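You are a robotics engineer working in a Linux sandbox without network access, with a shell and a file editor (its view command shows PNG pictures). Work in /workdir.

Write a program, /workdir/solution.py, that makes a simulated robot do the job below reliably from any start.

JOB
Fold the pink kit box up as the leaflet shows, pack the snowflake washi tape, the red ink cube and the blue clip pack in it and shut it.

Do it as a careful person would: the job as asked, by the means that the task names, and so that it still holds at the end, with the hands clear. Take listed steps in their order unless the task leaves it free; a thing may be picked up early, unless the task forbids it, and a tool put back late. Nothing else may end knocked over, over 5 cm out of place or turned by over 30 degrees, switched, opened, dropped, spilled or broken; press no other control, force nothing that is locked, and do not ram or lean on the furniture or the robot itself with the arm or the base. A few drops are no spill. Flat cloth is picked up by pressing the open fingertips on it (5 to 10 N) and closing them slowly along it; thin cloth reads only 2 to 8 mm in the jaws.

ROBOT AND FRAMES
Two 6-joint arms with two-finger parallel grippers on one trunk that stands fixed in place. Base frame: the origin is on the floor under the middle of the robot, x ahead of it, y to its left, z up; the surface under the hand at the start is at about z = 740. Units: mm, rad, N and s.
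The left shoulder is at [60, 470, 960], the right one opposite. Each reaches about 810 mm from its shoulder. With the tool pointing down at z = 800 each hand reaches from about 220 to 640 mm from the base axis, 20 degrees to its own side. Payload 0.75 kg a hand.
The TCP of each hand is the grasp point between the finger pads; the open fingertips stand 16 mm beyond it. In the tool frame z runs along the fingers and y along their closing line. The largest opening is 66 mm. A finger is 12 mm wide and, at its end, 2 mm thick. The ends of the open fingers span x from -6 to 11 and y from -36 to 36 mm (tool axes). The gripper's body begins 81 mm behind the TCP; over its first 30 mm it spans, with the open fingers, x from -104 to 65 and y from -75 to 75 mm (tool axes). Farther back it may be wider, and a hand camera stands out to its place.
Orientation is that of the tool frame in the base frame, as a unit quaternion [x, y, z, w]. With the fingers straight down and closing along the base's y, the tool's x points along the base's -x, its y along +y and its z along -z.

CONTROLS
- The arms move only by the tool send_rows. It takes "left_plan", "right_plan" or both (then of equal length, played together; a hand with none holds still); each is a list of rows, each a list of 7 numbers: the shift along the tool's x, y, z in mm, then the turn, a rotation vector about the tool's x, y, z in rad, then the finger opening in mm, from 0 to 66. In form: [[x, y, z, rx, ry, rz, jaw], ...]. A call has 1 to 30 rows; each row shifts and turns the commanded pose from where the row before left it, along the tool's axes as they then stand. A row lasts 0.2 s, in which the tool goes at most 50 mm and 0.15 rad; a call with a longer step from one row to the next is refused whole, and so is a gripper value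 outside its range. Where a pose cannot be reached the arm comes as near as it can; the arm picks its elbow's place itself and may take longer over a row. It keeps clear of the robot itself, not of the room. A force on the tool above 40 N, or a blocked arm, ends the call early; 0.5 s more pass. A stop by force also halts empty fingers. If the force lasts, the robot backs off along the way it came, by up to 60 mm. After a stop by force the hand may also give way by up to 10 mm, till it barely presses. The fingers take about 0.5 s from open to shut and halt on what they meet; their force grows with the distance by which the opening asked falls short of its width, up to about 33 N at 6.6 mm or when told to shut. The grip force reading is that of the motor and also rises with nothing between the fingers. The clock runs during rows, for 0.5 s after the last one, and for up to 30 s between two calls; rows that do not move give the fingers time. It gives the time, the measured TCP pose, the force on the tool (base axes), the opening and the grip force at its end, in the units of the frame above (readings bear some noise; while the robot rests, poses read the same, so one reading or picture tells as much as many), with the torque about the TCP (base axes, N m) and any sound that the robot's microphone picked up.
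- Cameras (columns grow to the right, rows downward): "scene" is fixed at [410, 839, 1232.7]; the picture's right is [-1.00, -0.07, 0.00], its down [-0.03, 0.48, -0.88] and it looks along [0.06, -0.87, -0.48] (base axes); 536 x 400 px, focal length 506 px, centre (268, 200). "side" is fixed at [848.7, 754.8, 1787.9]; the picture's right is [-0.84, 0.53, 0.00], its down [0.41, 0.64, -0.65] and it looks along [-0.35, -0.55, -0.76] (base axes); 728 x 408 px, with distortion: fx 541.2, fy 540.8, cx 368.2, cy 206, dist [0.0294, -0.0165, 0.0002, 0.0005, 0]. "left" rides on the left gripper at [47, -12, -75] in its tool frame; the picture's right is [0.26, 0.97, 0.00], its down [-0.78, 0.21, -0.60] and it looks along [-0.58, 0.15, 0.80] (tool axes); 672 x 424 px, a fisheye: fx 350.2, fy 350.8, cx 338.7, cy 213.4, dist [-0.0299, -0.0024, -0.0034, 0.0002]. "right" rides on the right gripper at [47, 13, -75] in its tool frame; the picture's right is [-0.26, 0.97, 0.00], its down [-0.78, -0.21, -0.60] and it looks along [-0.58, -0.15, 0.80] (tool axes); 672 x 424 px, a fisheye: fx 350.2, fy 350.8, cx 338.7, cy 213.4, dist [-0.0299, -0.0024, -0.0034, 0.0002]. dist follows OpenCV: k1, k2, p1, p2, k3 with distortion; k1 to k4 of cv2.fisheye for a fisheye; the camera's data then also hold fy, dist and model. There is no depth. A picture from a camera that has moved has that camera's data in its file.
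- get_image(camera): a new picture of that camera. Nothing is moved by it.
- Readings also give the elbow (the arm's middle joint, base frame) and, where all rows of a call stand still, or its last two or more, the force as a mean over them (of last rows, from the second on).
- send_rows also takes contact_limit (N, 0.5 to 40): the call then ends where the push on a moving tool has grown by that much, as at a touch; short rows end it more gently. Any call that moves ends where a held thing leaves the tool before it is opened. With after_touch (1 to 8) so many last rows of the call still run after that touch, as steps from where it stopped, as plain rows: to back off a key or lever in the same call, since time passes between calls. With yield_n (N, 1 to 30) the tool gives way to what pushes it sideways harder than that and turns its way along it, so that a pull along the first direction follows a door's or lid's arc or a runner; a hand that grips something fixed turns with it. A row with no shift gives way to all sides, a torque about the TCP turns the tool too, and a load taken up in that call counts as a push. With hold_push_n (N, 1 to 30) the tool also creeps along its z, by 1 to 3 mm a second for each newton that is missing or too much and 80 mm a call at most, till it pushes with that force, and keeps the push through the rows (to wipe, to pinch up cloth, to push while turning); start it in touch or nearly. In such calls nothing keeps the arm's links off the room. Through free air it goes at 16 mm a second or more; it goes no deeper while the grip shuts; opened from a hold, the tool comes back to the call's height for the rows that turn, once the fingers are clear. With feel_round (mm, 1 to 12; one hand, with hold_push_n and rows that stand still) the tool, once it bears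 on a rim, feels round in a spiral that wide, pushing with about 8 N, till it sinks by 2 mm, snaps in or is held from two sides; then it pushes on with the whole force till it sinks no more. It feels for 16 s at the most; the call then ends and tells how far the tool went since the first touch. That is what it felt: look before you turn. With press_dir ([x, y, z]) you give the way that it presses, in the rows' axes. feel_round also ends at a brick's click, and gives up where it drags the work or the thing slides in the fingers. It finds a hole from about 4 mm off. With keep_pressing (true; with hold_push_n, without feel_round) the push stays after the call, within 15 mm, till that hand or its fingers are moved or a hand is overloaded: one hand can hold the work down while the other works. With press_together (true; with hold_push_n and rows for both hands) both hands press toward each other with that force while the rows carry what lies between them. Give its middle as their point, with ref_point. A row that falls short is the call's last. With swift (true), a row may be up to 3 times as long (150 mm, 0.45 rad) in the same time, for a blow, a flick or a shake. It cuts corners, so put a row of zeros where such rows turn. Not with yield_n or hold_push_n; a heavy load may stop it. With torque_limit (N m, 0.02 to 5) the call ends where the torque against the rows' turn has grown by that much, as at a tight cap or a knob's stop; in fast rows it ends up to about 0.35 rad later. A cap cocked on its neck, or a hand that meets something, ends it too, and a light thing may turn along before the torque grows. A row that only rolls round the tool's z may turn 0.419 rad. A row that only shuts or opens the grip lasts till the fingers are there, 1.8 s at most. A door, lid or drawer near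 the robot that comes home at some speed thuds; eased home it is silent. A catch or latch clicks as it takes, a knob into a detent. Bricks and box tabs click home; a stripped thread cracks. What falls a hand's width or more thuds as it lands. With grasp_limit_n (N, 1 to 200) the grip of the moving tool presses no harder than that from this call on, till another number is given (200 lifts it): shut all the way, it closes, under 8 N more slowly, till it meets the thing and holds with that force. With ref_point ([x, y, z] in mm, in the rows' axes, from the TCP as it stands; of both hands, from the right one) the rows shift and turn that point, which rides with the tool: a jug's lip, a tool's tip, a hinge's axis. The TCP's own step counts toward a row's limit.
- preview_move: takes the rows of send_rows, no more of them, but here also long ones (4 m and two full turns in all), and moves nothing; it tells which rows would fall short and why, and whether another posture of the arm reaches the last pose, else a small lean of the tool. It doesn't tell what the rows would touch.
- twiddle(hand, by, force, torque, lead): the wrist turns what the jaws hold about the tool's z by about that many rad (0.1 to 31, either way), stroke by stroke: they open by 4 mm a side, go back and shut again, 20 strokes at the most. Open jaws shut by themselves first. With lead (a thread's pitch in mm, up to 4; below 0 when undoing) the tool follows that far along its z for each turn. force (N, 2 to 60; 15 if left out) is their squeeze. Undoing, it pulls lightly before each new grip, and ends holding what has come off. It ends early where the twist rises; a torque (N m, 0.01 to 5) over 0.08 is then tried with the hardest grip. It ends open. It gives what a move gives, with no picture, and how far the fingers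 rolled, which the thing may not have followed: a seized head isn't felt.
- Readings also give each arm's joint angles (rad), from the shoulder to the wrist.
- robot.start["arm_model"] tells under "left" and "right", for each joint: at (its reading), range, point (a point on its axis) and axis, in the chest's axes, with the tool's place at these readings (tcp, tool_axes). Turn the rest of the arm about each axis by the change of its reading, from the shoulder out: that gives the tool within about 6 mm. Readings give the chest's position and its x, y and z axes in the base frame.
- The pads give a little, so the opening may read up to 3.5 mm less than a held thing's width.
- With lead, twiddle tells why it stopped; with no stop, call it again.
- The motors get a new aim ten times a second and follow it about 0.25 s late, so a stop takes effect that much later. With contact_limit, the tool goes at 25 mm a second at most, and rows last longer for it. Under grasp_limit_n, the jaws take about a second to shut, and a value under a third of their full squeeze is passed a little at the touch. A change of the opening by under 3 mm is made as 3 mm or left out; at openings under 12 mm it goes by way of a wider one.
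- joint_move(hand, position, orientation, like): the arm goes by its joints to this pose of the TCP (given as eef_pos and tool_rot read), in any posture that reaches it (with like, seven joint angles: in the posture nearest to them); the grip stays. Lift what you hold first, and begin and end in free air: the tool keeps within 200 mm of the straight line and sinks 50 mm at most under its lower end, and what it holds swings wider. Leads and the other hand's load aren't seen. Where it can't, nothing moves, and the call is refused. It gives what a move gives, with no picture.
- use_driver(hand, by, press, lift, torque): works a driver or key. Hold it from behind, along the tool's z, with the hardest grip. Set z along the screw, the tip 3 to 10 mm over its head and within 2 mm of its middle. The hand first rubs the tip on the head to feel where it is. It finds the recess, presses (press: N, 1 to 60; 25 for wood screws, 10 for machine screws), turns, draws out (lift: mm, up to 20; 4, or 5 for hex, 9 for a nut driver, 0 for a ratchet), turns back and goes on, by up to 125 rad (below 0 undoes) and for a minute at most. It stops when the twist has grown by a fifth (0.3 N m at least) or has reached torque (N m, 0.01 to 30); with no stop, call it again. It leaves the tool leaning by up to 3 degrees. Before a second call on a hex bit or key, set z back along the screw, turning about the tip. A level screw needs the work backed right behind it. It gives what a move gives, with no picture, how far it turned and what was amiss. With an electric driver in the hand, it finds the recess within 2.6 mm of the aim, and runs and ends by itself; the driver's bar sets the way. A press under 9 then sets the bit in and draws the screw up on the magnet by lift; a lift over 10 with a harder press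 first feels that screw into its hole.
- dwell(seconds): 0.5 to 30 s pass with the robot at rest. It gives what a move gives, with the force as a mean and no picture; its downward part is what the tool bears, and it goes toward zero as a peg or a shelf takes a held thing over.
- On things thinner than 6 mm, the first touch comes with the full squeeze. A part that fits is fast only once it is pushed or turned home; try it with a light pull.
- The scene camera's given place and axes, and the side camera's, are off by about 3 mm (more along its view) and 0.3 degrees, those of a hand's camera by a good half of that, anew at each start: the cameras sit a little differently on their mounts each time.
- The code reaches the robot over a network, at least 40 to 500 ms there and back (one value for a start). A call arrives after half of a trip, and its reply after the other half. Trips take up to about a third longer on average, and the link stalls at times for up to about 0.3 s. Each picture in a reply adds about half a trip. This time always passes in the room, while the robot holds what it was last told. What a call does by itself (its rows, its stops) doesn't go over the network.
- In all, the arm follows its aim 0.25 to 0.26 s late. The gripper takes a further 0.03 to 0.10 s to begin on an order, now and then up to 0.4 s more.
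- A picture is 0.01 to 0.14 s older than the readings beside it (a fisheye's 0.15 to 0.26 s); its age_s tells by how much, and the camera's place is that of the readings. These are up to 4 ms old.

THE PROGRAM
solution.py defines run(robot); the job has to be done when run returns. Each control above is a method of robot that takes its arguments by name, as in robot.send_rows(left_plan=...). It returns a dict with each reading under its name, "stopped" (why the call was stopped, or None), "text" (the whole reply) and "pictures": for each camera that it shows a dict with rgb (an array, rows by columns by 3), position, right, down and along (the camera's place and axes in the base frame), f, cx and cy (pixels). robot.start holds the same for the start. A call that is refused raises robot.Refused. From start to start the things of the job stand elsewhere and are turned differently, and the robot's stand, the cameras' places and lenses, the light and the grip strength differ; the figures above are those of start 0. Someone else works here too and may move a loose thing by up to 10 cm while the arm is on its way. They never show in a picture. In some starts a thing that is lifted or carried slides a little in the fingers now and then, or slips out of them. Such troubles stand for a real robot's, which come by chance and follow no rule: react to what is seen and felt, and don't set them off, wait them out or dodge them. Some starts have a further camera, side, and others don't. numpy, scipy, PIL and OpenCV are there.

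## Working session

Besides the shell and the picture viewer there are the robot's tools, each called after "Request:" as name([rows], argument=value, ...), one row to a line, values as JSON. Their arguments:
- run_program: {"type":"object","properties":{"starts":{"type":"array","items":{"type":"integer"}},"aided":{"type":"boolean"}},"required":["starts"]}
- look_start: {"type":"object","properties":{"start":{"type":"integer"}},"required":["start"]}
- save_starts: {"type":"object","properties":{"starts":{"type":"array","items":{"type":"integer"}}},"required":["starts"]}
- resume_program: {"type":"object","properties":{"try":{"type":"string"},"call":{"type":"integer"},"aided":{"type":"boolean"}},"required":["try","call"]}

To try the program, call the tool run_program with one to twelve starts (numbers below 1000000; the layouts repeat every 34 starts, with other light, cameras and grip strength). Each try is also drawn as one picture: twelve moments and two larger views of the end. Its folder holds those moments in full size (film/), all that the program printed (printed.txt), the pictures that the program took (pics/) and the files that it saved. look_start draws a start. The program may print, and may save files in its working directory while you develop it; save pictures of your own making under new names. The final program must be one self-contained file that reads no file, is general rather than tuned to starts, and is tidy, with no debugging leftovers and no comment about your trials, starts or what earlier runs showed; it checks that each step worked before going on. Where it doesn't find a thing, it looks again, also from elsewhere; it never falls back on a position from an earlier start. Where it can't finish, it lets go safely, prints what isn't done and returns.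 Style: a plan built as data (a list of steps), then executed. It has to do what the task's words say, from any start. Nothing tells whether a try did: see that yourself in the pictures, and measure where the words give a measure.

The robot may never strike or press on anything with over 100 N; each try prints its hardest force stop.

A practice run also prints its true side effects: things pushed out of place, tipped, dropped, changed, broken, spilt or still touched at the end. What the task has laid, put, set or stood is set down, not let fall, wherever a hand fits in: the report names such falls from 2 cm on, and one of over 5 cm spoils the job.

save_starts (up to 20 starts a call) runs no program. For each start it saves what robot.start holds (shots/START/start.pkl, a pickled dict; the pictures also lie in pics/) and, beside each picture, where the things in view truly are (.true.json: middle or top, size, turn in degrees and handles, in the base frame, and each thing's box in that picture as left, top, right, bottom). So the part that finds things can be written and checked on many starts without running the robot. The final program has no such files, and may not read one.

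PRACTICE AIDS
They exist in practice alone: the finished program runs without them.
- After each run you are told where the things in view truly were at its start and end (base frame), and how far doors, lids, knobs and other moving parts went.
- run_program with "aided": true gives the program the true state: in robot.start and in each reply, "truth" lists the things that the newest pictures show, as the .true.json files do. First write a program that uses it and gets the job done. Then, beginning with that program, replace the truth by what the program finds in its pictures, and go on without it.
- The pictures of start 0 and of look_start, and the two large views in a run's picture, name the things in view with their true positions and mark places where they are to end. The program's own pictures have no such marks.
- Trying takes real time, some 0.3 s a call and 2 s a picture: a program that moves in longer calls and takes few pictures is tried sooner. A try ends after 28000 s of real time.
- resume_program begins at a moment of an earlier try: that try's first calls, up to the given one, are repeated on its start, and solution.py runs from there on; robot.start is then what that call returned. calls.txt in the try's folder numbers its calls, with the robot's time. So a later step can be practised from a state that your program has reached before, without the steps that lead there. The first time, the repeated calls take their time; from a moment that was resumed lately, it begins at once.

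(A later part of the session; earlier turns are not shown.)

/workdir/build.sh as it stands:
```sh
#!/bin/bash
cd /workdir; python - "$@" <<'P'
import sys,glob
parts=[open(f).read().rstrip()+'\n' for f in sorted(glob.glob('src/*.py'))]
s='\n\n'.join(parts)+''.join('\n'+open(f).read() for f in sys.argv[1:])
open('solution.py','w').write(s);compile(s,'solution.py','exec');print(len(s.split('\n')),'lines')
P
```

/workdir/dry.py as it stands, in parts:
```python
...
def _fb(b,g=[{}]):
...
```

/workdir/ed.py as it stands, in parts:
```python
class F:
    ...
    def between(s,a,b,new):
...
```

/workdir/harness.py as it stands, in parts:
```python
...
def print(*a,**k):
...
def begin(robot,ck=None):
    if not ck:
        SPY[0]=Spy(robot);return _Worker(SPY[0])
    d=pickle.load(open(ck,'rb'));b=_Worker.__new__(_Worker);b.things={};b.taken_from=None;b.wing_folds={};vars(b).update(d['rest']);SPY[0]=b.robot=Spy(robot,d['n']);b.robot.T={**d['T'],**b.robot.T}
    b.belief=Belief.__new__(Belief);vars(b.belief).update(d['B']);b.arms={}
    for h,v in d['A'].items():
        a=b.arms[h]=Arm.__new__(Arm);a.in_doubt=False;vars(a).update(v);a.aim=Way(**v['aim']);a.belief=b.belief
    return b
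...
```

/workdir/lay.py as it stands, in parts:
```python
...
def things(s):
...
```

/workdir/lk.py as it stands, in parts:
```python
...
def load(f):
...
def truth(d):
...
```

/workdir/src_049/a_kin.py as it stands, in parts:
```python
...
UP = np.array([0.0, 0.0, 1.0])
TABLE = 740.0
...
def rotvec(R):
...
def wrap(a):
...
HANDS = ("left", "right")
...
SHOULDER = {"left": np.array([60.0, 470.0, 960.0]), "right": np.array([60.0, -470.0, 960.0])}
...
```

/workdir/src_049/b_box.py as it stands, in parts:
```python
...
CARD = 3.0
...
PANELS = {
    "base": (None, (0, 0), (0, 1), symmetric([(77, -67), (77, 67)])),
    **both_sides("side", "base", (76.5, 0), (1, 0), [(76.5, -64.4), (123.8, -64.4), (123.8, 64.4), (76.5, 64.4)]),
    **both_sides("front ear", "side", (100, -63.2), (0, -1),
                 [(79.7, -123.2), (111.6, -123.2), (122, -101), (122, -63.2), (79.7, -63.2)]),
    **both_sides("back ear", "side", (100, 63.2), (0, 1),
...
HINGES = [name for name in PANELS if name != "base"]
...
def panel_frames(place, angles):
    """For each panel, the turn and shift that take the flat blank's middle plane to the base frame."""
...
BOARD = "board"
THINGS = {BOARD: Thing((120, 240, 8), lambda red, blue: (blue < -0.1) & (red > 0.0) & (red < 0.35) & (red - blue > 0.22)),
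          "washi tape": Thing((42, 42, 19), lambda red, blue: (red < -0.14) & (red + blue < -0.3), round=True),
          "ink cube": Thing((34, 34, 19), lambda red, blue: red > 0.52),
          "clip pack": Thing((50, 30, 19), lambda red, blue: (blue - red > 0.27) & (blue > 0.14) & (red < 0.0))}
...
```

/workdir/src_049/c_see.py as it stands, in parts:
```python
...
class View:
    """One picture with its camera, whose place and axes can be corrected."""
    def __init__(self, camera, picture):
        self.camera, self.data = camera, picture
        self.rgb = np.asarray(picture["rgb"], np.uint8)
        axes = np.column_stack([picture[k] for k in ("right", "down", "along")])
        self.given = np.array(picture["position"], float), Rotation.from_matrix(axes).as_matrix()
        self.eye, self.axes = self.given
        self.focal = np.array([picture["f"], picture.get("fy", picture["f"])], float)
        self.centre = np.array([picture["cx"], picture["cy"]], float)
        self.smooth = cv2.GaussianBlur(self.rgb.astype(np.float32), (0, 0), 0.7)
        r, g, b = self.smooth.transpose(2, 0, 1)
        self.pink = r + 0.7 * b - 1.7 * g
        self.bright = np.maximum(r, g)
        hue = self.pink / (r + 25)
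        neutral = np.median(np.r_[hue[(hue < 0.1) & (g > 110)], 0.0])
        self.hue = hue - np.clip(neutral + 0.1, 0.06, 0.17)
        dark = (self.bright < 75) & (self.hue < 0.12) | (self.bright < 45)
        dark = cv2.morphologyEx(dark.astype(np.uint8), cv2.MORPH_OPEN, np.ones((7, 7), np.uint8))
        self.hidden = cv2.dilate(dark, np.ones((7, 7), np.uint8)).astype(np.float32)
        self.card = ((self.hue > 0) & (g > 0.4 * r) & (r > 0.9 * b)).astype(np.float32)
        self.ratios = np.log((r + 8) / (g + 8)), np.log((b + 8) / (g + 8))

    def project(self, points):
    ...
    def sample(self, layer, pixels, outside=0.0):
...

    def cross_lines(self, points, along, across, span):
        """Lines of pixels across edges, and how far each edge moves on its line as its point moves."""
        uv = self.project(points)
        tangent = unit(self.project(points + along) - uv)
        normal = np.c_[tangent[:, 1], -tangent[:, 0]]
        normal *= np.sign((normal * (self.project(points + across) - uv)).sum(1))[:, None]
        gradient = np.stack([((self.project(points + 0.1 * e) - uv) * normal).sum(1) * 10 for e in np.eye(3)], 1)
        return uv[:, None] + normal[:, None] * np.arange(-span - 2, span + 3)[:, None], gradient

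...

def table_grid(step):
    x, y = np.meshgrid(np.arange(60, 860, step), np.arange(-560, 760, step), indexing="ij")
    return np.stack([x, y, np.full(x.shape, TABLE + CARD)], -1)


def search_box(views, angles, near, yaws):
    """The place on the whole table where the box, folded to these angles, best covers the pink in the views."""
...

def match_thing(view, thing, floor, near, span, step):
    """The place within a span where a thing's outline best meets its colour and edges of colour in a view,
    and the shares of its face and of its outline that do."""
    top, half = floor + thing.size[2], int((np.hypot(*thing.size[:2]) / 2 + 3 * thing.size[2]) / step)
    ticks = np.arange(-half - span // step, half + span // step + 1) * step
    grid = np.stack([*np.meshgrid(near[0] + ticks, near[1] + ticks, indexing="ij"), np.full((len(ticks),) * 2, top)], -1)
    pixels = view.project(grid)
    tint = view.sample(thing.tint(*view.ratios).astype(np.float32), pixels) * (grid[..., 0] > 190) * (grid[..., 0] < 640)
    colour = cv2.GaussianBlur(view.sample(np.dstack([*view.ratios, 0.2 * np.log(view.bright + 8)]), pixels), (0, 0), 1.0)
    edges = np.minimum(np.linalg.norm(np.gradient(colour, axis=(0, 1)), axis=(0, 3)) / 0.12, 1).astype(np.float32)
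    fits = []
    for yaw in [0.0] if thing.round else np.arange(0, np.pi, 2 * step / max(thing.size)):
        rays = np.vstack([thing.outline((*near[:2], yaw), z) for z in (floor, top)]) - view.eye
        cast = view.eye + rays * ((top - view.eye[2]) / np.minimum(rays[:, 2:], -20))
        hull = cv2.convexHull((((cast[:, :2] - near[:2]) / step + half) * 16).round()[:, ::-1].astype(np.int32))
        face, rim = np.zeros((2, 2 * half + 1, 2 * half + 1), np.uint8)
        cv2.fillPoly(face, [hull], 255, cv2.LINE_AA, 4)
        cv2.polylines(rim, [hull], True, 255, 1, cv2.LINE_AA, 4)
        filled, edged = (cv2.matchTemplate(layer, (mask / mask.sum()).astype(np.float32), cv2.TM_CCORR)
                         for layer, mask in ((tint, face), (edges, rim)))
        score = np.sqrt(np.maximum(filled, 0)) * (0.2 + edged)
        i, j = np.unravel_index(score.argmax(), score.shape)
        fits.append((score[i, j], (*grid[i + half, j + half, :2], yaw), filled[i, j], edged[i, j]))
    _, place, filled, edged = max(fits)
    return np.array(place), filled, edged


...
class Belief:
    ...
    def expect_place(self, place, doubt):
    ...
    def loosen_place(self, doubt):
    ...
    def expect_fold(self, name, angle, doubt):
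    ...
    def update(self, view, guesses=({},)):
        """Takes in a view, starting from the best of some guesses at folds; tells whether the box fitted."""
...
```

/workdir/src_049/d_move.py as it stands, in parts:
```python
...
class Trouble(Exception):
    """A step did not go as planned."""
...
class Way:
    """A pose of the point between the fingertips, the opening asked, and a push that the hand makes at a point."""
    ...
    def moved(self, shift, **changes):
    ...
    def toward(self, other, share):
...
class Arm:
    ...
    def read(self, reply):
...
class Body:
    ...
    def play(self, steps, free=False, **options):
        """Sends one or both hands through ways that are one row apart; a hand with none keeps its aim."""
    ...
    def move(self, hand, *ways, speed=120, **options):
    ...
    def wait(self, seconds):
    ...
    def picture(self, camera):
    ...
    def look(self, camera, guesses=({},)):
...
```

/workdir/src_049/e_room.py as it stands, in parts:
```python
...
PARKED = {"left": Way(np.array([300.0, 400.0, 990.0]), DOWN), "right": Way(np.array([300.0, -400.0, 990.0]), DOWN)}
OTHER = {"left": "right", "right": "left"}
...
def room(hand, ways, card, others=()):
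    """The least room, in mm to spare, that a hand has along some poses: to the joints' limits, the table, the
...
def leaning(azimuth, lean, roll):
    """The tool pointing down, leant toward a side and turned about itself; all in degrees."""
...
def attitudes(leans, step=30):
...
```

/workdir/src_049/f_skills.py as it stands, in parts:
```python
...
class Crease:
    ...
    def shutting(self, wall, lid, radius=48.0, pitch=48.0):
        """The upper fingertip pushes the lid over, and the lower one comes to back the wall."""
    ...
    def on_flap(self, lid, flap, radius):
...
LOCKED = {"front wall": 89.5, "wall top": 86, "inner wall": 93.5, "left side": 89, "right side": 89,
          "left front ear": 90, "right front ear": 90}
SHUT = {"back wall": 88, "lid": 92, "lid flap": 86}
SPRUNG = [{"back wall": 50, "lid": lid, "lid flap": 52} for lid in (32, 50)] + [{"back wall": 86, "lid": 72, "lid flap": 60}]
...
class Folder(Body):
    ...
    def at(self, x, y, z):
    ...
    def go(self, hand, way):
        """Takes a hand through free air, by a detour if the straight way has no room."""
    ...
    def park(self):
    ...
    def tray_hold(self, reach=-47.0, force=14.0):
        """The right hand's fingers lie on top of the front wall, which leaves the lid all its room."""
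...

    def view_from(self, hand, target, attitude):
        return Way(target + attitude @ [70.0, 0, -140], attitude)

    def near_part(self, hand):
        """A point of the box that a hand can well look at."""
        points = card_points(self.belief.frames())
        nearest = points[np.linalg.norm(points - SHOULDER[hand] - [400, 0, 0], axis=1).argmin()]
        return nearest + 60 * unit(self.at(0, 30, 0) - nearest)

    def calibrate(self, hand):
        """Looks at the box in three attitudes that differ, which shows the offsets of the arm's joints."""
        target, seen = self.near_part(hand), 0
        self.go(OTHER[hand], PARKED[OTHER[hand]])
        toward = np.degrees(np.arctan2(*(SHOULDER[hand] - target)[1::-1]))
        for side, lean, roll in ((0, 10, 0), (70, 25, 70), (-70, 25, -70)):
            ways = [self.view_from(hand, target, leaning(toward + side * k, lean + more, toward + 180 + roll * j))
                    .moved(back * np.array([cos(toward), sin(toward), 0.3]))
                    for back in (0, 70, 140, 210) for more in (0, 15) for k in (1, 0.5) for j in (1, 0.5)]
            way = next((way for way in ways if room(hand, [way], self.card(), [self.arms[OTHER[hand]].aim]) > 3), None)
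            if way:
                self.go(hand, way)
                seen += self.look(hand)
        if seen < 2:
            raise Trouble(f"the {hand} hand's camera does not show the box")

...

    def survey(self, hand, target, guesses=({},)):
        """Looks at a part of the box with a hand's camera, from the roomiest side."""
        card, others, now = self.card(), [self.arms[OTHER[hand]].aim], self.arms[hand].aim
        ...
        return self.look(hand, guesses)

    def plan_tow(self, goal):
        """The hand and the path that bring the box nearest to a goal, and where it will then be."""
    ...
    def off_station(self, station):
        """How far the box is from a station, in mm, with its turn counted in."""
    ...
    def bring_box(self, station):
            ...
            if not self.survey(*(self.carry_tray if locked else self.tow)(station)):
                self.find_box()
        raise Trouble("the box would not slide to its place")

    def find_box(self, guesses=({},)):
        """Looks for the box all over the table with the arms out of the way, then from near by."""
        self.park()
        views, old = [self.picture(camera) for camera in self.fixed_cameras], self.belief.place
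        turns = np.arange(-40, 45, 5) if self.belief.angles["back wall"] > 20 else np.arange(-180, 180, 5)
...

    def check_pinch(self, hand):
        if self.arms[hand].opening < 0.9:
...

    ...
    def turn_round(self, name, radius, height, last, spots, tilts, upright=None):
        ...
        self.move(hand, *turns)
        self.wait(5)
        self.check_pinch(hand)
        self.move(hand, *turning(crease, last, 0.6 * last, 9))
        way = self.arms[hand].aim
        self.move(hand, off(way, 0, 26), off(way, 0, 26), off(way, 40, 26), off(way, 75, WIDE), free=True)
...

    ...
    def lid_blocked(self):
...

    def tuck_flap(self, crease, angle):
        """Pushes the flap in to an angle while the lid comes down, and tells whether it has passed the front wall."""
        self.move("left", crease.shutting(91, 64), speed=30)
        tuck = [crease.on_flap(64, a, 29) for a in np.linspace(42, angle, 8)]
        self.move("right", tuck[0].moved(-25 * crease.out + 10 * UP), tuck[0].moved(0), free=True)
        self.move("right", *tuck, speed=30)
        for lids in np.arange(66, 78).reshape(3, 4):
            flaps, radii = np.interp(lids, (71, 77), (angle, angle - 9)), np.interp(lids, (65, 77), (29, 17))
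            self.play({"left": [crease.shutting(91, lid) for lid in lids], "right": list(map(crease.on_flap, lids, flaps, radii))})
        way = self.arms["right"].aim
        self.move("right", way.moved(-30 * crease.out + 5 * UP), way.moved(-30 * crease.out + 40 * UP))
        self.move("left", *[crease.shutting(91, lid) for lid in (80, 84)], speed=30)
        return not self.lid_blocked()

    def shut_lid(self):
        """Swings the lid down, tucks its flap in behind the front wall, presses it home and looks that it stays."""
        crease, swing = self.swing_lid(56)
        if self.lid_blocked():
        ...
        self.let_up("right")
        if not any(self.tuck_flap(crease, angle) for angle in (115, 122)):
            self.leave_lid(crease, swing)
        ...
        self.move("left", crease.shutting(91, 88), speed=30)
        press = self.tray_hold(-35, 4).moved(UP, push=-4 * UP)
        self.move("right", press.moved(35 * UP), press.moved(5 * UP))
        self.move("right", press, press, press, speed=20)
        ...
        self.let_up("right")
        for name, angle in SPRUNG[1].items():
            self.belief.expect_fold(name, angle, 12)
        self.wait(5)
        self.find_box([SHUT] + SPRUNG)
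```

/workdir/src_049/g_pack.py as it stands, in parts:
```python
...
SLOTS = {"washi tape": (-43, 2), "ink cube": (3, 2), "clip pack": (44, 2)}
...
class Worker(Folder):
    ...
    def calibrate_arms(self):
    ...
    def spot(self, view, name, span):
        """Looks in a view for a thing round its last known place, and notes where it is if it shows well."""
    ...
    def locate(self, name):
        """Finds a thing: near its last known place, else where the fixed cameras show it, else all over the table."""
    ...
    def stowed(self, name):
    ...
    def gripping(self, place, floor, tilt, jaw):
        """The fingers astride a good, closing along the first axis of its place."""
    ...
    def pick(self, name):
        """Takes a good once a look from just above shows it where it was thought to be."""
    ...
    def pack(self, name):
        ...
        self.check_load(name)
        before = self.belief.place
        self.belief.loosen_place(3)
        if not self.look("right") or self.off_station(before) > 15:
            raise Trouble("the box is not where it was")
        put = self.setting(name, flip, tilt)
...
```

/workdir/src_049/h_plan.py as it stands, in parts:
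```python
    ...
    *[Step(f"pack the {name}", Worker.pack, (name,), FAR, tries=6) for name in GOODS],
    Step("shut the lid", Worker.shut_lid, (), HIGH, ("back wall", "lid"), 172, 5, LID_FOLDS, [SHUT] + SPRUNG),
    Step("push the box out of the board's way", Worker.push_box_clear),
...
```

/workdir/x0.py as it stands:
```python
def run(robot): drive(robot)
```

```bash
cd /workdir; cat > e1.py <<'E'
from ed import F
f=F('c_')
f("""        self.hue = hue - np.clip(neutral + 0.1, 0.06, 0.17)
""","""        washed_out = np.interp(np.minimum(r, b), (244, 253), (1, 0.15)).astype(np.float32)
        self.hue = hue - np.clip(neutral + 0.1, 0.06, 0.17) * washed_out
""")
f("""    def cross_lines(self""","""    def hide(self, points):
        \"\"\"Leaves out the part of the picture that some points enclose.\"\"\"
        cv2.fillPoly(self.hidden, [cv2.convexHull(np.clip(self.project(points), -4000, 4000).astype(np.int32))], 1.0)

    def cross_lines(self""")
f.between("def table_grid(step):","def match_thing(",'''def search_box(views, states, near, reach, yaws):
    """The place within reach of a point, and the one of some states of folding, that best cover the pink in the views."""
    step, half = 4, 75
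    x, y = np.meshgrid(np.arange(60, 860, step), np.arange(-560, 760, step), indexing="ij")
    grid = np.stack([x, y, np.full(x.shape, TABLE + CARD)], -1)
    unlikely = np.maximum(np.hypot(x - near[0], y - near[1]) - reach, 0) + np.maximum(abs(x - 405) - 185, 0)
    maps = []
    for view in views:
        pixels = view.project(grid)
        seen = (1 - view.sample(view.hidden, pixels, 1.0)) * (2 * view.sample(view.card, pixels) - 1)
        maps.append(np.pad(seen, half))
    best = (-np.inf, None, None)
    for number, angles in enumerate(states):
        for yaw in yaws:
            frames, score = panel_frames((*near, yaw), angles), -40 * unlikely
            for view, seen in zip(views, maps):
                shadow = np.zeros((2 * half + 1,) * 2, np.float32)
                for name, (R, t) in frames.items():
                    rays = np.insert(np.array(PANELS[name][3], float), 2, 0, 1) @ R.T + t - view.eye
                    cast = view.eye + rays * ((TABLE + CARD - view.eye[2]) / np.minimum(rays[:, 2:], -20))
                    cv2.fillPoly(shadow, [((cast[:, :2] - near) / step + half).round()[:, ::-1].astype(np.int32)], 1)
                score = score + cv2.matchTemplate(seen, shadow, cv2.TM_CCORR)
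            i, j = np.unravel_index(score.argmax(), score.shape)
            best = max(best, (score[i, j], (*grid[i, j, :2], wrap(yaw)), number))
    return best[1:]


''')
f=F('f_')
f.between("    def view_from(","    def near_part(",'''    def view_from(self, target, attitude, distance=140.0):
        return Way(target + attitude @ [35 + distance / 4, 0, -distance], attitude)

''')
f("self.view_from(hand, target, leaning(","self.view_from(target, leaning(")
f.between("    def survey(","    def plan_tow(",'''    def take_view(self, hand, target, distance=140.0, leans=(0, 20, 40)):
        """A picture of a place by a hand's camera, from the roomiest side; none if no side has room."""
        card, others, now = self.card(), [self.arms[OTHER[hand]].aim], self.arms[hand].aim
        ways = [(self.view_from(target, R, distance), lean) for lean, R in attitudes(leans, 45)]
        score = lambda way, lean: min(room(hand, [way], card, others), 12) - lean / 10 - np.linalg.norm(rotvec(now.R.T @ way.R))
        way, lean = max(ways, key=lambda pair: score(*pair))
        if score(way, lean) < -20:
            return None
        self.go(hand, way)
        return self.picture(hand)

    def survey(self, hand, target, guesses=({},)):
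        """Looks at a part of the box with a hand's camera, and tells whether it was seen."""
        view = self.take_view(hand, target)
        return view is not None and self.belief.update(view, guesses)

''')
f.between("    def find_box(","    def check_pinch(",'''    def overviews(self):
        """Sets of pictures of the table: by the fixed cameras, then from high above by each hand."""
        self.park()
        yield [self.picture(camera) for camera in self.fixed_cameras]
        for hand, ys in (("left", (250, 100)), ("right", (-100, 50))):
            views = [self.take_view(hand, np.array([400, y, TABLE]), 300, (0, 15)) for y in ys]
            self.park()
            yield [view for view in views if view]

    def find_box(self, guesses=({},), reach=130):
        """Looks for the box round its last known place, first from afar and then from near by."""
        old, states = self.belief.place, [{**self.belief.angles, **guess} for guess in guesses]
        turns = np.arange(-45, 50, 5) if self.belief.angles["left side"] > 20 else np.arange(-180, 180, 5)
        for views in self.overviews():
            place, number = search_box(views, states, old[:2], reach, old[2] + np.radians(turns))
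            self.belief.expect_place(place, 12)
            for name, angle in guesses[number].items():
                self.belief.expect_fold(name, angle, 12)
            for view in views:
                if view.camera not in HANDS:
                    self.belief.update(view)
            for hand in sorted(HANDS, key=lambda hand: np.linalg.norm(self.at(0, 0, 0) - SHOULDER[hand])):
                if any(self.survey(hand, target, guesses) for target in (self.at(0, 0, 20), self.near_part(hand))):
                    return
                self.go(hand, PARKED[hand])
        self.belief.expect_place(old, 12)
        raise Trouble("the box is not to be seen")

''')
f.between("    def tuck_flap(","    def shut_lid(",'''    def tuck_flap(self, crease, angle):
        """Pushes the flap in to an angle while the lid comes down, and tells whether it has passed the front wall."""
        backing = lambda lid: replace(crease.shutting(91, lid), push=crease.shutting(91, lid).push - 3 * crease.out)
        self.move("left", crease.shutting(91, 62), speed=30)
        tuck = [crease.on_flap(62, a, 35) for a in np.linspace(40, angle, 18)]
        self.move("right", tuck[0].moved(-25 * crease.out + 10 * UP), tuck[0].moved(0), free=True)
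        self.play({"right": tuck, "left": [crease.shutting(91, 62).toward(backing(62), share) for share in np.linspace(0, 1, 18)]})
        for lids in np.arange(63, 78).reshape(3, 5):
            flaps, radii = np.interp(lids, (70, 77), (angle, angle - 10)), np.interp(lids, (68, 77), (35, 19))
            self.play({"left": list(map(backing, lids)), "right": list(map(crease.on_flap, lids, flaps, radii))})
        way = self.arms["right"].aim
        self.play({"left": [crease.shutting(91, 78)], "right": [way.moved(-8 * crease.out + 2 * UP)]})
        self.move("right", way.moved(-30 * crease.out + 5 * UP), way.moved(-30 * crease.out + 40 * UP))
        self.move("left", *[crease.shutting(91, lid) for lid in (80, 84)], speed=30)
        return not self.lid_blocked()

''')
f("for angle in (115, 122)","for angle in (111, 120)")
f("""        press = self.tray_hold(-35, 4).moved(UP, push=-4 * UP)
""","""        press = self.tray_hold(-35, 0).moved(1.5 * UP)
""")
f("""        self.wait(5)
        self.find_box([SHUT] + SPRUNG)""","""        self.wait(5)
        self.belief.loosen_place(4)
        if not self.survey("right", self.at(0, -20, 50), [SHUT] + SPRUNG):
            self.find_box([SHUT] + SPRUNG)""")
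f("""        for name, angle in SPRUNG[1].items():
            self.belief.expect_fold(name, angle, 12)
        self.wait(5)""","""        self.park()
        self.wait(5)""") if 0 else None
f=F('g_')
f("        self.find_box()\n        self.calibrate_arms()","        self.find_box(reach=330)\n        self.calibrate_arms()")
f("""        before = self.belief.place
        self.belief.loosen_place(3)
        if not self.look("right") or self.off_station(before) > 15:
""","""        before, view, (tips, R) = self.belief.place, self.picture("right"), self.arms["right"].pose
        view.hide(tips + np.array([(x, y, z) for x in (-28, 28) for y in (-28, 28) for z in (-18, 10)]) @ R.T)
        self.belief.loosen_place(3)
        if not self.belief.update(view) or self.off_station(before) > 15:
""")
f=F('h_')
f('("back wall", "lid"), 172,','("back wall", "lid"), 170,')
E
cat ed.py; python e1.py; grep -n "self.wait(5)" -B6 -A4 src/f_skills.py | tail -22; grep -h "spot" runs/049_start*/log.txt | awk '{print $3,$4,$5,$6}' | sort | uniq -c | sort -rn | head; grep -h "spot.*FAIL" runs/049_start*/log.txt
```

```text
class F:
    def __init__(s,n): import glob;s.p=glob.glob(f'/workdir/src/{n}*.py')[0];s.s=open(s.p).read()
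    def __call__(s,a,b):
        assert s.s.count(a)==1,(a,s.s.count(a));s.s=s.s.replace(a,b);open(s.p,'w').write(s.s);return s
    def between(s,a,b,new):
        i=s.s.index(a);j=s.s.index(b,i) if b else len(s.s);s.s=s.s[:i]+new+s.s[j:];open(s.p,'w').write(s.s);return s
621-        self.take_up(hand, near(crease), hold)
622-        wall = self.belief.angles["front wall"]
623-        self.move(hand, crease.placed(self.belief.frames()).creasing(wall, 0, 36), speed=80, free=True)
624-        self.move(hand, *[crease.creasing(wall, 0)] * 3)
625-        self.check_pinch(hand)
626-        self.move(hand, *ways(crease), speed=50)
627:        self.wait(5)
628-        self.move(hand, crease.creasing(25, 80), crease.creasing(32, 55), speed=50)
629-        self.move(hand, *[crease.creasing(32, 55, 36)] * 2, crease.creasing(32, 55, WIDE).moved(80 * UP))
630-        for name, angle in (("front wall", 35), ("wall top", 48), ("inner wall", 4)):
631-            self.belief.expect_fold(name, angle, 8)
--
720-        self.move("right", press.moved(35 * UP), press.moved(5 * UP))
721-        self.move("right", press, press, press, speed=20)
722-        self.let_up("left")
723-        self.let_up("right")
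724-        for name, angle in SPRUNG[1].items():
725-            self.belief.expect_fold(name, angle, 12)
726:        self.wait(5)
727-        self.belief.loosen_place(4)
728-        if not self.survey("right", self.at(0, -20, 50), [SHUT] + SPRUNG):
729-            self.find_box([SHUT] + SPRUNG)
     39 right washi tape ok
     37 right clip pack ok
     36 right ink cube ok
     11 right washi tape FAIL
     10 right clip pack FAIL
      9 right ink cube FAIL
      2 right board ok 0.76/0.61
      1 side board ok 0.72/0.41
      1 scene washi tape ok
      1 scene board ok 0.75/0.56
   spot 35 right ink cube FAIL 0.10/0.72 [ 421.  -326.5    0.4] [421, -334, 757]
   spot 543 right clip pack FAIL 0.00/0.00 [392.3  20.7   1.6] [382, 61, 752]
   spot 551 right clip pack FAIL 0.00/0.00 [392.3  20.7   1.6] [382, 61, 752]
   spot 570 right washi tape FAIL 0.00/0.00 [304.8  17.6   0. ] [298, 61, 752]
   spot 578 right washi tape FAIL 0.00/0.00 [304.8  17.6   0. ] [298, 61, 752]
   spot 24 scene board FAIL 0.42/0.44 None [385, -149, 744]
   spot 36 right washi tape FAIL 0.18/0.53 [ 360. -256.    0.] [353, -237, 757]
   spot 36 right ink cube FAIL 0.06/0.56 [ 394.  -328.     0.4] [393, -306, 757]
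   spot 43 right clip pack FAIL 0.00/0.00 [ 411.  -430.9    0.3] [413, -427, 757]
   spot 565 right washi tape FAIL 0.00/0.09 [311.3  13.2   0. ] [296, 119, 752]
   spot 565 right ink cube FAIL 0.06/0.18 [356.8  15.3   1.6] [342, 121, 752]
   spot 565 right clip pack FAIL 0.00/0.15 [394.6  19.    1.6] [382, 123, 752]
   spot 573 right washi tape FAIL 0.00/0.00 [311.3  13.2   0. ] [296, 119, 752]
   spot 573 right ink cube FAIL 0.00/0.00 [356.8  15.3   1.6] [342, 121, 752]
   spot 573 right clip pack FAIL 0.00/-0.00 [394.6  19.    1.6] [382, 123, 752]
   spot 602 right washi tape FAIL 0.00/0.31 [313.8  15.8   0. ] [296, 59, 752]
   spot 602 right ink cube FAIL 0.10/0.23 [357.8  15.    1.6] [341, 59, 752]
   spot 602 right clip pack FAIL 0.00/0.21 [399.8  16.5   1.6] [382, 59, 752]
   spot 610 right washi tape FAIL 0.00/-0.00 [313.8  15.8   0. ] [296, 59, 752]
   spot 610 right ink cube FAIL 0.20/0.43 [357.8  15.    1.6] [341, 59, 752]
   spot 610 right clip pack FAIL 0.00/0.12 [399.8  16.5   1.6] [382, 59, 752]
   spot 617 right washi tape FAIL 0.00/-0.00 [313.8  15.8   0. ] [296, 59, 752]
   spot 617 right ink cube FAIL 0.20/0.43 [357.8  15.    1.6] [341, 59, 752]
   spot 617 right clip pack FAIL 0.00/0.13 [399.8  16.5   1.6] [382, 59, 752]
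   spot 28 right washi tape FAIL 0.17/0.57 [285. -98.   0.] [286, -100, 757]
   spot 581 right washi tape FAIL 0.00/0.00 [314.   12.5   0. ] [305, 57, 752]
   spot 581 right ink cube FAIL 0.13/0.41 [360.8  14.6   0.1] [353, 59, 752]
   spot 581 right clip pack FAIL 0.00/-0.00 [397.4  18.    1.6] [390, 59, 752]
   spot 589 right washi tape FAIL 0.00/-0.00 [314.   12.5   0. ] [305, 57, 752]
   spot 589 right ink cube FAIL 0.23/0.45 [360.8  14.6   0.1] [353, 59, 752]
   spot 589 right clip pack FAIL 0.00/-0.00 [397.4  18.    1.6] [390, 59, 752]
```

```bash
cd /workdir; cat > e2.py <<'E'
from ed import F
f=F('f_')
f("""        for name, angle in SPRUNG[1].items():
            self.belief.expect_fold(name, angle, 12)
        self.wait(5)
        self.belief.loosen_place(4)
""","""        self.belief.expect_folds(SHUT, 12)
        self.go("left", PARKED["left"])
        self.wait(5)
        self.belief.expect_folds(SPRUNG[1], 12)
        self.belief.loosen_place(4)
""")
f("""            for name, angle in guesses[number].items():
                self.belief.expect_fold(name, angle, 12)
""","""            self.belief.expect_folds(guesses[number], 12)
""")
f("""        for name, angle in (("front wall", 35), ("wall top", 48), ("inner wall", 4)):
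            self.belief.expect_fold(name, angle, 8)
""","""        self.belief.expect_folds({"front wall": 35, "wall top": 48, "inner wall": 4}, 8)
""")
f("""        for name, angle in LOCKED.items():
            self.belief.expect_fold(name, angle, 0.5)
""","""        self.belief.expect_folds(LOCKED, 0.5)
""")
f('"wall top": 86, "inner wall": 93.5','"wall top": 89, "inner wall": 90.5')
f("self.farthest, self.wing_folds = None, {}","self.farthest, self.wing_folds, self.packed = None, {}, []")
f("""        goods = [np.linspace(top, np.roll(top, 1, 0), 3, endpoint=False).reshape(-1, 3)
                 for name, place in self.things.items() if name in GOODS and name not in but
""","""        places = {**self.things, **{name: self.slot(name) for name in self.packed}}
        goods = [np.linspace(top, np.roll(top, 1, 0), 3, endpoint=False).reshape(-1, 3)
                 for name, place in places.items() if name in GOODS and name not in but
""")
f("""    def in_box_frame(""","""    def slot(self, name):
        return np.array([*self.at(*SLOTS[name], 0)[:2], self.belief.place[2] + np.pi / 2])

    def in_box_frame(""")
f=F('c_')
f("""    def aim(self, view""","""    def expect_folds(self, angles, doubt):
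        for name, angle in angles.items():
            self.expect_fold(name, angle, doubt)

    def aim(self, view""")
f("""            for name, angle in guess.items():
                self.expect_fold(name, angle, 12.0)
""","""            self.expect_folds(guess, 12)
""")
f=F('g_')
f('''SLOTS = {"washi tape": (-43, 2), "ink cube": (3, 2), "clip pack": (44, 2)}
''','')
f("if other not in self.things or not self.stowed(other):","if other not in self.packed:")
f("""        place = [*self.at(*SLOTS[name], 0)[:2], self.belief.place[2] + flip * np.pi / 2]
        return self.gripping(place, TABLE + CARD""","""        return self.gripping(self.slot(name) + [0, 0, (flip - 1) * np.pi / 2], TABLE + CARD""")
f("""        self.locate(name)
        if self.stowed(name):
            return
        flip, tilt = self.pick(name)""","""        self.locate(name)
        if not self.stowed(name):
            self.move_to_slot(name)
        if not self.stowed(name):
            raise Trouble(f"the {name} does not lie in its slot")
        self.packed.append(name)
        del self.things[name]

    def move_to_slot(self, name):
        flip, tilt = self.pick(name)""")
f("""        self.things[name] = np.array([*put.p[:2], self.belief.place[2] + np.pi / 2])
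        if not self.spot(self.picture("right"), name, 48):
            self.locate(name)
        if not self.stowed(name):
            raise Trouble(f"the {name} does not lie in its slot")
""","""        self.things[name] = self.slot(name)
        if not self.spot(self.picture("right"), name, 48):
            self.locate(name)
""")
f=F('b_')
f("""GOODS = [name for name in THINGS if name != BOARD]""","""SLOTS = {"washi tape": (-43, 2), "ink cube": (3, 2), "clip pack": (44, 2)}
GOODS = list(SLOTS)""")
E
python e2.py; sed -i 's/b.wing_folds={};/b.wing_folds={};b.packed=[];/' harness.py; cat dry.py | head -70
```

```text
"dry run of the whole plan from true layouts: perfect arms, no pictures.  python dry.py [-n STEPS] STARTS"
from off import *
import os
N={'snowflake washi tape':'washi tape','red ink cube':'ink cube','blue clip pack':'clip pack'}
OUT=[]
def _p(*a):
    t=' '.join(map(str,a)).strip()
    if t.startswith('plan') and float(t.split()[1])>=int(os.environ.get('LIM',0)) or t.startswith('re-anchor'): return
    OUT.append(t[:90])
import builtins,off;_print=builtins.print;off.print=_p
class FakeRobot:
    class Refused(Exception): pass
def _play(b,steps,free=False,**o):
    f=sys._getframe(1)
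    while f.f_code.co_name in('move','together'): f=f.f_back
    for h,ways in steps.items():
        a=b.arms[h];s=strain(h,ways)
        if s>0.03: OUT.append(f'STRAIN {h} {s:.2f} {f.f_code.co_name}:{f.f_lineno}')
        for w in ways: a.rows_to(w)
        a.q=a.q_aim.copy();a.opening=max(a.aim.jaw,30 if b.taken_from else 8.4 if f.f_code.co_name=='roll_over' else 2.0)
    b.rows+=max(map(len,steps.values()))
def _jump(b,h,way):
    a=b.arms[h];a.q=a.q_aim=inverse(h,way.p,way.R);a.assume_command(a.q);a.aim=way
Body.play=_play;Body.jump=_jump;Body.picture=lambda b,c:None;Body.wait=lambda b,s:None;Body.look=lambda b,c,g=None:True
def _fb(b,g=[{}]):
    for k,a in g[0].items(): b.belief.expect_fold(k,a,1)
    b.park()
Worker.find_box=_fb;Worker.spot=lambda b,v,n,s:True
_tow=Folder.tow
def tow(b,g):
    r=_tow(b,g);b.tows.append(b.belief.place);return r
Folder.tow=tow
def make(s):
    r=FakeRobot();r.start=shot(s);b=Worker(r);T=truth(s);b.rows=0;b.tows=[];b.belief.x[:24]=0
    a,m,c=(np.array(T[n]['centre'][:2]) for n in N);B=T['pink kit box']
    b.things={N[n]:np.array([*T[n]['centre'][:2],np.radians(T[n].get('yaw',0))]) for n in N};b.things[BOARD]=np.array([*(a+c+m)/3,np.arctan2(*(c-a)[::-1])-np.pi/2])
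    b.belief.expect_place((*B['centre'][:2],np.radians(B['yaw'])),1);return b
if __name__=='__main__':
    A=sys.argv[1:];n=len(PLAN)
    if A[0]=='-n': n=int(A[1]);A=A[2:]
    for s in map(int,A):
        b=make(s);t=time.time();o=[]
        for i,st in enumerate(PLAN[:n]):
            OUT.clear();k=len(b.tows);ok=carry_out(b,st)
            if OUT or len(b.tows)>k or not ok: o.append(f"[{i}{'' if ok else ' FAILED'}] "+(f'tows {len(b.tows)-k} ' if len(b.tows)>k else '')+'; '.join(OUT[:5]))
            if not ok: break
        _print(s,f'rows {b.rows} cpu {time.time()-t:.0f}',' '.join(o),flush=True)
```

```bash
cd /workdir; python - <<'E'
from ed import F
s=open('dry.py').read()
s=s.replace("def _fb(b,g=[{}]):","Belief.update=lambda B,v,g=[{}]:[B.expect_folds(g[0],1) if 'lid flap' in g[0] else 0]\nclass _V:\n    def hide(s,p): pass\nBody.picture=lambda b,c:_V()\ndef _fb(b,g=[{}],reach=0):")
open('dry.py','w').write(s)
E
python dry.py 2 &
cat > t27.py <<'E'
from lk import *
import time,json
o=''
for s in range(34):
    st=pickle.load(open(f'shots/{s}/start.pkl','rb'));views=[View(c,p) for c,p in st['pictures'].items() if c not in HANDS]
    T=[t for f in glob.glob(f'shots/{s}/pics/*.true.json') for t in (lambda j:j if isinstance(j,list) else j['things'])(json.load(open(f))) if t['name']=='pink kit box'][0]
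    for vs in (views[:1],views)[:len(views)]:
        p,n=search_box(vs,[dict.fromkeys(HINGES,0)],np.array([400,180.]),330,np.radians(np.arange(-180,180,5)))
        e=np.hypot(*(np.array(p[:2])-T['centre'][:2])),abs(np.degrees(wrap(p[2]-np.radians(T['yaw']))))
        if e[0]>12 or e[1]>5: o+=f' {s}/{len(vs)}:{e[0]:.0f},{e[1]:.0f}'
print('start search misses:',o)
for f in sorted(glob.glob('runs/049_start*/look_*_scene.pkl')):
    v,B,d=load(f);pl,an=truth(d);B.aim(v)
    if abs(an['lid'])<20 and 'start10' not in f: continue
    g=[SHUT]+SPRUNG if an['lid']>20 else [{}]
    p,n=search_box([v],[{**an,**x} for x in g],pl[:2]+[50,-50],130,pl[2]+np.radians(np.arange(-45,50,5)))
    B.expect_place(p,12);B.expect_folds({**an,**g[n]},5);ok=B.update(v)
    print(f[9:-4],n,round(an['lid']),(np.array(p)-pl)*[1,1,57],ok,B.quality,(B.place-pl)*[1,1,57])
E
python t27.py; wait
```

```text
start search misses:  2/1:13,2 10/1:13,0 11/1:13,1 12/1:14,0 27/1:16,0 31/1:14,0
start0/look_0518_scene 0 95 [-3.  7. -0.] True (317, 321) [ 1.4  3.5 -0.7]
start0/look_0536_scene 0 95 [-3.  7. -0.] True (314, 316) [ 1.4  3.3 -0.7]
start1/look_0538_scene 0 96 [0. 0. 0.] True (245, 247) [-0.2  0.  -0.3]
start1/look_0556_scene 0 96 [0. 0. 5.] True (227, 236) [-0.1  0.1 -0.1]
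start1/look_0565_scene 0 96 [0. 0. 5.] True (247, 248) [-0.1  0.2 -0.2]
start10/look_0006_scene 0 0 [-1. 13.  0.] True (111, 161) [-2.2  6.9  0.2]
start10/look_0056_scene 0 0 [-3. 12.  0.] True (144, 231) [-3.1  6.9 -0.1]
start10/look_0061_scene 0 0 [ 1. 12.  0.] True (130, 197) [-1.9  6.7 -0.2]
start10/look_0071_scene 0 0 [-3. 14. -0.] True (141, 226) [-1.8  6.3  0.4]
start10/look_0079_scene 0 0 [ 0. 10.  0.] True (178, 284) [ 0.3  8.8 -0.1]
start10/look_0088_scene 0 0 [ 2. 11.  0.] True (216, 292) [ 0.2  7.8 -0.1]
start10/look_0106_scene 0 0 [-3.  9. -0.] True (183, 274) [-0.9  7.4  0.5]
start10/look_0147_scene 0 0 [1. 9. 0.] False (169, 288) [1. 9. 0.]
start10/look_0156_scene 0 0 [ 1. 12.  0.] True (177, 210) [-1.4  4.8 -0.3]
start10/look_0203_scene 0 0 [-3.  8.  0.] True (138, 223) [-1.8  5.6  0.2]
start10/look_0587_scene 0 96 [ 3. 13.  0.] False (97, 163) [ 3. 13.  0.]
start10/look_0605_scene 0 96 [ 3. 13.  0.] True (103, 164) [-0.2 12.7 -0.5]
start10/look_0621_scene 0 96 [ 3. 13.  0.] True (100, 165) [-0.  13.1 -0.4]
start10/look_0639_scene 0 96 [ 3. 13.  0.] True (98, 160) [-0.2 12.7 -0.4]
start10/look_0655_scene 0 96 [3. 9. 0.] True (97, 158) [-0.4 10.8 -0.6]
start13/look_0554_scene 0 95 [-1.  1.  0.] True (240, 252) [ 0.8 -1.1 -0.3]
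start2/look_0576_scene 0 94 [ -3. -10.  -0.] True (266, 279) [-3.2 -5.5  0.4]
start2/look_0591_scene 0 94 [ -3. -10.  -0.] True (275, 287) [-3.2 -5.6  0.4]
start3/look_0522_scene 2 43 [  5. -31.   5.] True (74, 84) [ 2.4 -9.1  2.1]
start3/look_0534_scene 2 43 [  2. -27.   5.] True (79, 88) [ 1.4 -8.   2.3]
start3/look_0576_scene 0 96 [-5. 20.  5.] True (207, 209) [-3.2 12.9 -0.2]
2 rows 3927 cpu 33 [2] tows 4  [4] tows 2  [6] tows 2 
```

```bash
cd /workdir
./build.sh harness.py x0.py; cp -r src src_050
```

```text
2000 lines
```

Request:
run_program(starts=[4,5,6,7,8,9,11,12,14,33], aided=true)

```text
start 4: the program ran to its end; ended at 1275 s after 550 calls; force stops 0; side effects: none; picture: runs/050_start4/film.png
truly, at the start (base frame, mm): pink kit box middle [379.0, 106.0, 741.0], turned -43.0 degrees; snowflake washi tape middle [349.0, -119.0, 757.0], turned 9.0 degrees; pink kit box inside top [380.0, 107.0, 743.0], turned -43.0 degrees; red ink cube middle [347.0, -198.0, 757.0], turned 177.0 degrees; blue clip pack middle [321.0, -273.0, 757.0], turned 163.0 degrees; goods board middle [339.0, -197.0, 744.0], turned 169.0 degrees; pink kit box left front ear middle [243.0, 107.0, 741.0], turned to -0.0 degrees (shut 90.0, open 0.0); pink kit box front wall middle [317.0, 40.0, 741.0], turned to -0.0 degrees (shut 90.0, open 0.0); pink kit box wall top middle [299.0, 20.0, 741.0], turned to -0.0 degrees (shut 90.0, open 0.0); pink kit box inner wall middle [281.0, 1.0, 741.0], turned to 0.0 degrees (shut 90.0, open 0.0); pink kit box left side middle [306.0, 174.0, 741.0], turned to -0.0 degrees (shut 90.0, open 0.0); pink kit box right front ear middle [389.0, -30.0, 741.0], turned to -0.0 degrees (shut 90.0, open 0.0); pink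 kit box right side middle [452.0, 37.0, 741.0], turned to -0.0 degrees (shut 90.0, open 0.0); pink kit box left back ear middle [368.0, 239.0, 741.0], turned to 0.0 degrees (shut 90.0, open 0.0); pink kit box back wall middle [441.0, 171.0, 741.0], turned to -0.0 degrees (shut 90.0, open 0.0); pink kit box right back ear middle [514.0, 102.0, 741.0], turned to 0.0 degrees (shut 90.0, open 0.0)
truly, at the end (base frame, mm): pink kit box middle [338.0, 59.0, 741.0], turned 2.0 degrees; snowflake washi tape middle [305.0, 58.0, 752.0], turned 14.0 degrees; pink kit box inside top [338.0, 61.0, 743.0], turned 2.0 degrees; red ink cube middle [349.0, 61.0, 752.0], turned -178.0 degrees; blue clip pack middle [383.0, 59.0, 768.0], turned 94.0 degrees; goods board middle [340.0, -199.0, 744.0], turned 174.0 degrees; pink kit box back wall middle [336.0, 127.0, 765.0], turned to 86.8 degrees (shut 90.0, open 0.0); pink kit box left back ear middle [286.0, 121.0, 765.0], turned to 89.3 degrees (shut 90.0, open 0.0); pink kit box right back ear middle [386.0, 124.0, 765.0], turned to 89.3 degrees (shut 90.0, open 0.0); pink kit box lid middle [338.0, 67.0, 795.0], turned to 87.5 degrees (shut 90.0, open 0.0); pink kit box left lid wing middle [266.0, 60.0, 777.0], turned to 90.3 degrees (shut 90.0, open 0.0); pink kit box right lid wing middle [410.0, 64.0, 777.0], turned to 89.4 degrees (shut 90.0, open 0.0); pink kit box left side middle [261.0, 56.0, 765.0], turned to 89.2 degrees (shut 90.0, open 0.0); pink kit box right side middle [415.0, 61.0, 765.0], turned to 89.2 degrees (shut 90.0, open 0.0)
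truly, parts that move: pink kit box left front ear turns from 90 (shut) to 0 (open) degrees: -0 at the start, -21.3 to 146 on the way, 89.6 at the end; pink kit box front wall turns from 90 (shut) to 0 (open) degrees: -0 at the start, -2.1 to 91.1 on the way, 89.4 at the end; pink kit box wall top turns from 90 (shut) to 0 (open) degrees: -0 at the start, -1 to 94.6 on the way, 88 at the end; pink kit box inner wall turns from 90 (shut) to 0 (open) degrees: 0 at the start, -0.7 to 108.3 on the way, 91.1 at the end; pink kit box left side turns from 90 (shut) to 0 (open) degrees: -0 at the start, -0 to 143.8 on the way, 89.2 at the end; pink kit box right front ear turns from 90 (shut) to 0 (open) degrees: -0 at the start, -8.1 to 146.7 on the way, 89.6 at the end; pink kit box right side turns from 90 (shut) to 0 (open) degrees: -0 at the start, -0 to 138.4 on the way, 89.2 at the end; pink kit box left back ear turns from 90 (shut) to 0 (open) degrees: 0 at the start, -21.3 to 145.9 on the way, 89.3 at the end
The box is folded, packed and shut.

start 5: the program ran to its end; ended at 1686 s after 722 calls; force stops 0; side effects: kb board was pushed out of place; picture: runs/050_start5/film.png
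truly, at the start (base frame, mm): pink kit box middle [327.0, 109.0, 741.0], turned -48.0 degrees; snowflake washi tape middle [316.0, -289.0, 757.0], turned -150.0 degrees; pink kit box inside top [328.0, 110.0, 743.0], turned -48.0 degrees; red ink cube middle [289.0, -215.0, 757.0], turned 18.0 degrees; blue clip pack middle [287.0, -136.0, 757.0], turned 4.0 degrees; pink kit box right side middle [395.0, 35.0, 741.0], turned to -0.0 degrees (shut 90.0, open 0.0); pink kit box right front ear middle [326.0, -27.0, 741.0], turned to -0.0 degrees (shut 90.0, open 0.0); pink kit box front wall middle [260.0, 48.0, 741.0], turned to -0.0 degrees (shut 90.0, open 0.0); pink kit box wall top middle [240.0, 30.0, 741.0], turned to -0.0 degrees (shut 90.0, open 0.0); pink kit box right back ear middle [461.0, 95.0, 741.0], turned to 0.0 degrees (shut 90.0, open 0.0); pink kit box inner wall middle [221.0, 12.0, 741.0], turned to 0.0 degrees (shut 90.0, open 0.0); pink kit box back wall middle [394.0, 170.0, 741.0], turned to -0.0 degrees (shut 90.0, open 0.0); goods board middle [297.0, -213.0, 744.0], turned 10.0 degrees; pink kit box left side middle [259.0, 183.0, 741.0], turned to -0.0 degrees (shut 90.0, open 0.0); pink kit box left front ear middle [191.0, 120.0, 741.0], turned to -0.0 degrees (shut 90.0, open 0.0); pink kit box left back ear middle [326.0, 243.0, 741.0], turned to 0.0 degrees (shut 90.0, open 0.0)
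truly, at the end (base frame, mm): pink kit box middle [336.0, 52.0, 741.0], turned 2.0 degrees; snowflake washi tape middle [294.0, 56.0, 752.0], turned -152.0 degrees; pink kit box inside top [336.0, 54.0, 743.0], turned 2.0 degrees; red ink cube middle [339.0, 56.0, 752.0], turned 2.0 degrees; blue clip pack middle [380.0, 57.0, 752.0], turned -89.0 degrees; goods board middle [300.0, -325.0, 744.0], turned 4.0 degrees; pink kit box lid flap middle [334.0, 113.0, 916.0], turned to 3.0 degrees (shut 90.0, open 0.0); pink kit box lid middle [334.0, 133.0, 838.0], turned to 52.4 degrees (shut 90.0, open 0.0); pink kit box left lid wing middle [263.0, 114.0, 837.0], turned to 92.3 degrees (shut 90.0, open 0.0); pink kit box right lid wing middle [406.0, 118.0, 837.0], turned to 90.6 degrees (shut 90.0, open 0.0); pink kit box back wall middle [334.0, 133.0, 760.0], turned to 51.4 degrees (shut 90.0, open 0.0); pink kit box left back ear middle [284.0, 115.0, 765.0], turned to 86.8 degrees (shut 90.0, open 0.0); pink kit box right back ear middle [384.0, 118.0, 765.0], turned to 86.7 degrees (shut 90.0, open 0.0); pink kit box left side middle [259.0, 50.0, 765.0], turned to 89.6 degrees (shut 90.0, open 0.0); pink kit box right side middle [413.0, 54.0, 765.0], turned to 89.6 degrees (shut 90.0, open 0.0)
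truly, parts that move: pink kit box right side turns from 90 (shut) to 0 (open) degrees: -0 at the start, -0.4 to 138.3 on the way, 89.6 at the end; pink kit box right front ear turns from 90 (shut) to 0 (open) degrees: -0 at the start, -8 to 145.9 on the way, 89.6 at the end; pink kit box front wall turns from 90 (shut) to 0 (open) degrees: -0 at the start, -3.2 to 91.1 on the way, 89.4 at the end; pink kit box wall top turns from 90 (shut) to 0 (open) degrees: -0 at the start, -1.5 to 96.3 on the way, 93 at the end; pink kit box right back ear turns from 90 (shut) to 0 (open) degrees: 0 at the start, -7.9 to 145.3 on the way, 86.7 at the end; pink kit box inner wall turns from 90 (shut) to 0 (open) degrees: 0 at the start, -0.7 to 106 on the way, 86.1 at the end; pink kit box back wall turns from 90 (shut) to 0 (open) degrees: -0 at the start, -1.7 to 90.6 on the way, 51.4 at the end; pink kit box left side turns from 90 (shut) to 0 (open) degrees: -0 at the start, -0 to 143.2 on the way, 89.6 at the end
Not done: shut the lid; push the box out of the board's way; slide the

start 6: the program ran to its end; ended at 1257 s after 570 calls; force stops 0; side effects: none; picture: runs/050_start6/film.png
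truly, at the start (base frame, mm): pink kit box middle [466.0, 82.0, 741.0], turned -33.0 degrees; snowflake washi tape middle [387.0, -174.0, 757.0], turned -14.0 degrees; pink kit box inside top [467.0, 84.0, 743.0], turned -33.0 degrees; red ink cube middle [353.0, -246.0, 757.0], turned 154.0 degrees; blue clip pack middle [299.0, -304.0, 757.0], turned 140.0 degrees; pink kit box left front ear middle [332.0, 59.0, 741.0], turned to -0.0 degrees (shut 90.0, open 0.0); goods board middle [347.0, -242.0, 744.0], turned 146.0 degrees; pink kit box left side middle [382.0, 137.0, 741.0], turned to -0.0 degrees (shut 90.0, open 0.0); pink kit box wall top middle [403.0, -16.0, 741.0], turned to -0.0 degrees (shut 90.0, open 0.0); pink kit box front wall middle [417.0, 7.0, 741.0], turned to -0.0 degrees (shut 90.0, open 0.0); pink kit box inner wall middle [388.0, -38.0, 741.0], turned to 0.0 degrees (shut 90.0, open 0.0); pink kit box left back ear middle [431.0, 212.0, 741.0], turned to 0.0 degrees (shut 90.0, open 0.0); pink kit box back wall middle [515.0, 158.0, 741.0], turned to -0.0 degrees (shut 90.0, open 0.0); pink kit box right front ear middle [500.0, -49.0, 741.0], turned to -0.0 degrees (shut 90.0, open 0.0); pink kit box right side middle [550.0, 28.0, 741.0], turned to -0.0 degrees (shut 90.0, open 0.0); pink kit box left lid wing middle [488.0, 281.0, 741.0], turned to 0.0 degrees (shut 90.0, open 0.0)
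truly, at the end (base frame, mm): pink kit box middle [341.0, 53.0, 741.0], turned 1.0 degrees; snowflake washi tape middle [292.0, 56.0, 752.0], turned -10.0 degrees; pink kit box inside top [341.0, 55.0, 743.0], turned 1.0 degrees; red ink cube middle [341.0, 60.0, 752.0], turned -179.0 degrees; blue clip pack middle [374.0, 55.0, 752.0], turned -88.0 degrees; goods board middle [344.0, -242.0, 744.0], turned 150.0 degrees; pink kit box back wall middle [339.0, 121.0, 765.0], turned to 87.2 degrees (shut 90.0, open 0.0); pink kit box left back ear middle [289.0, 116.0, 765.0], turned to 89.4 degrees (shut 90.0, open 0.0); pink kit box right back ear middle [390.0, 118.0, 765.0], turned to 89.4 degrees (shut 90.0, open 0.0); pink kit box lid middle [341.0, 61.0, 789.0], turned to 92.0 degrees (shut 90.0, open 0.0); pink kit box left lid wing middle [268.0, 56.0, 772.0], turned to 88.0 degrees (shut 90.0, open 0.0); pink kit box left side middle [264.0, 52.0, 765.0], turned to 89.5 degrees (shut 90.0, open 0.0); pink kit box right lid wing middle [413.0, 59.0, 772.0], turned to 89.3 degrees (shut 90.0, open 0.0); pink kit box right side middle [417.0, 55.0, 765.0], turned to 89.5 degrees (shut 90.0, open 0.0); pink kit box wall top middle [342.0, -10.0, 788.0], turned to 92.3 degrees (shut 90.0, open 0.0)
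truly, parts that move: pink kit box left front ear turns from 90 (shut) to 0 (open) degrees: -0 at the start, -15.1 to 145.9 on the way, 89.6 at the end; pink kit box left side turns from 90 (shut) to 0 (open) degrees: -0 at the start, -0 to 141.7 on the way, 89.5 at the end; pink kit box wall top turns from 90 (shut) to 0 (open) degrees: -0 at the start, -0.9 to 97.5 on the way, 92.3 at the end; pink kit box front wall turns from 90 (shut) to 0 (open) degrees: -0 at the start, -0.9 to 91 on the way, 89.4 at the end; pink kit box inner wall turns from 90 (shut) to 0 (open) degrees: 0 at the start, -0.4 to 108.4 on the way, 86.9 at the end; pink kit box left back ear turns from 90 (shut) to 0 (open) degrees: 0 at the start, -15 to 146.3 on the way, 89.4 at the end; pink kit box back wall turns from 90 (shut) to 0 (open) degrees: -0 at the start, -2.9 to 90.6 on the way, 87.2 at the end; pink kit box right front ear turns from 90 (shut) to 0 (open) degrees: -0 at the start, -9.1 to 146.3 on the way, 89.6 at the end
The box is folded, packed and shut.

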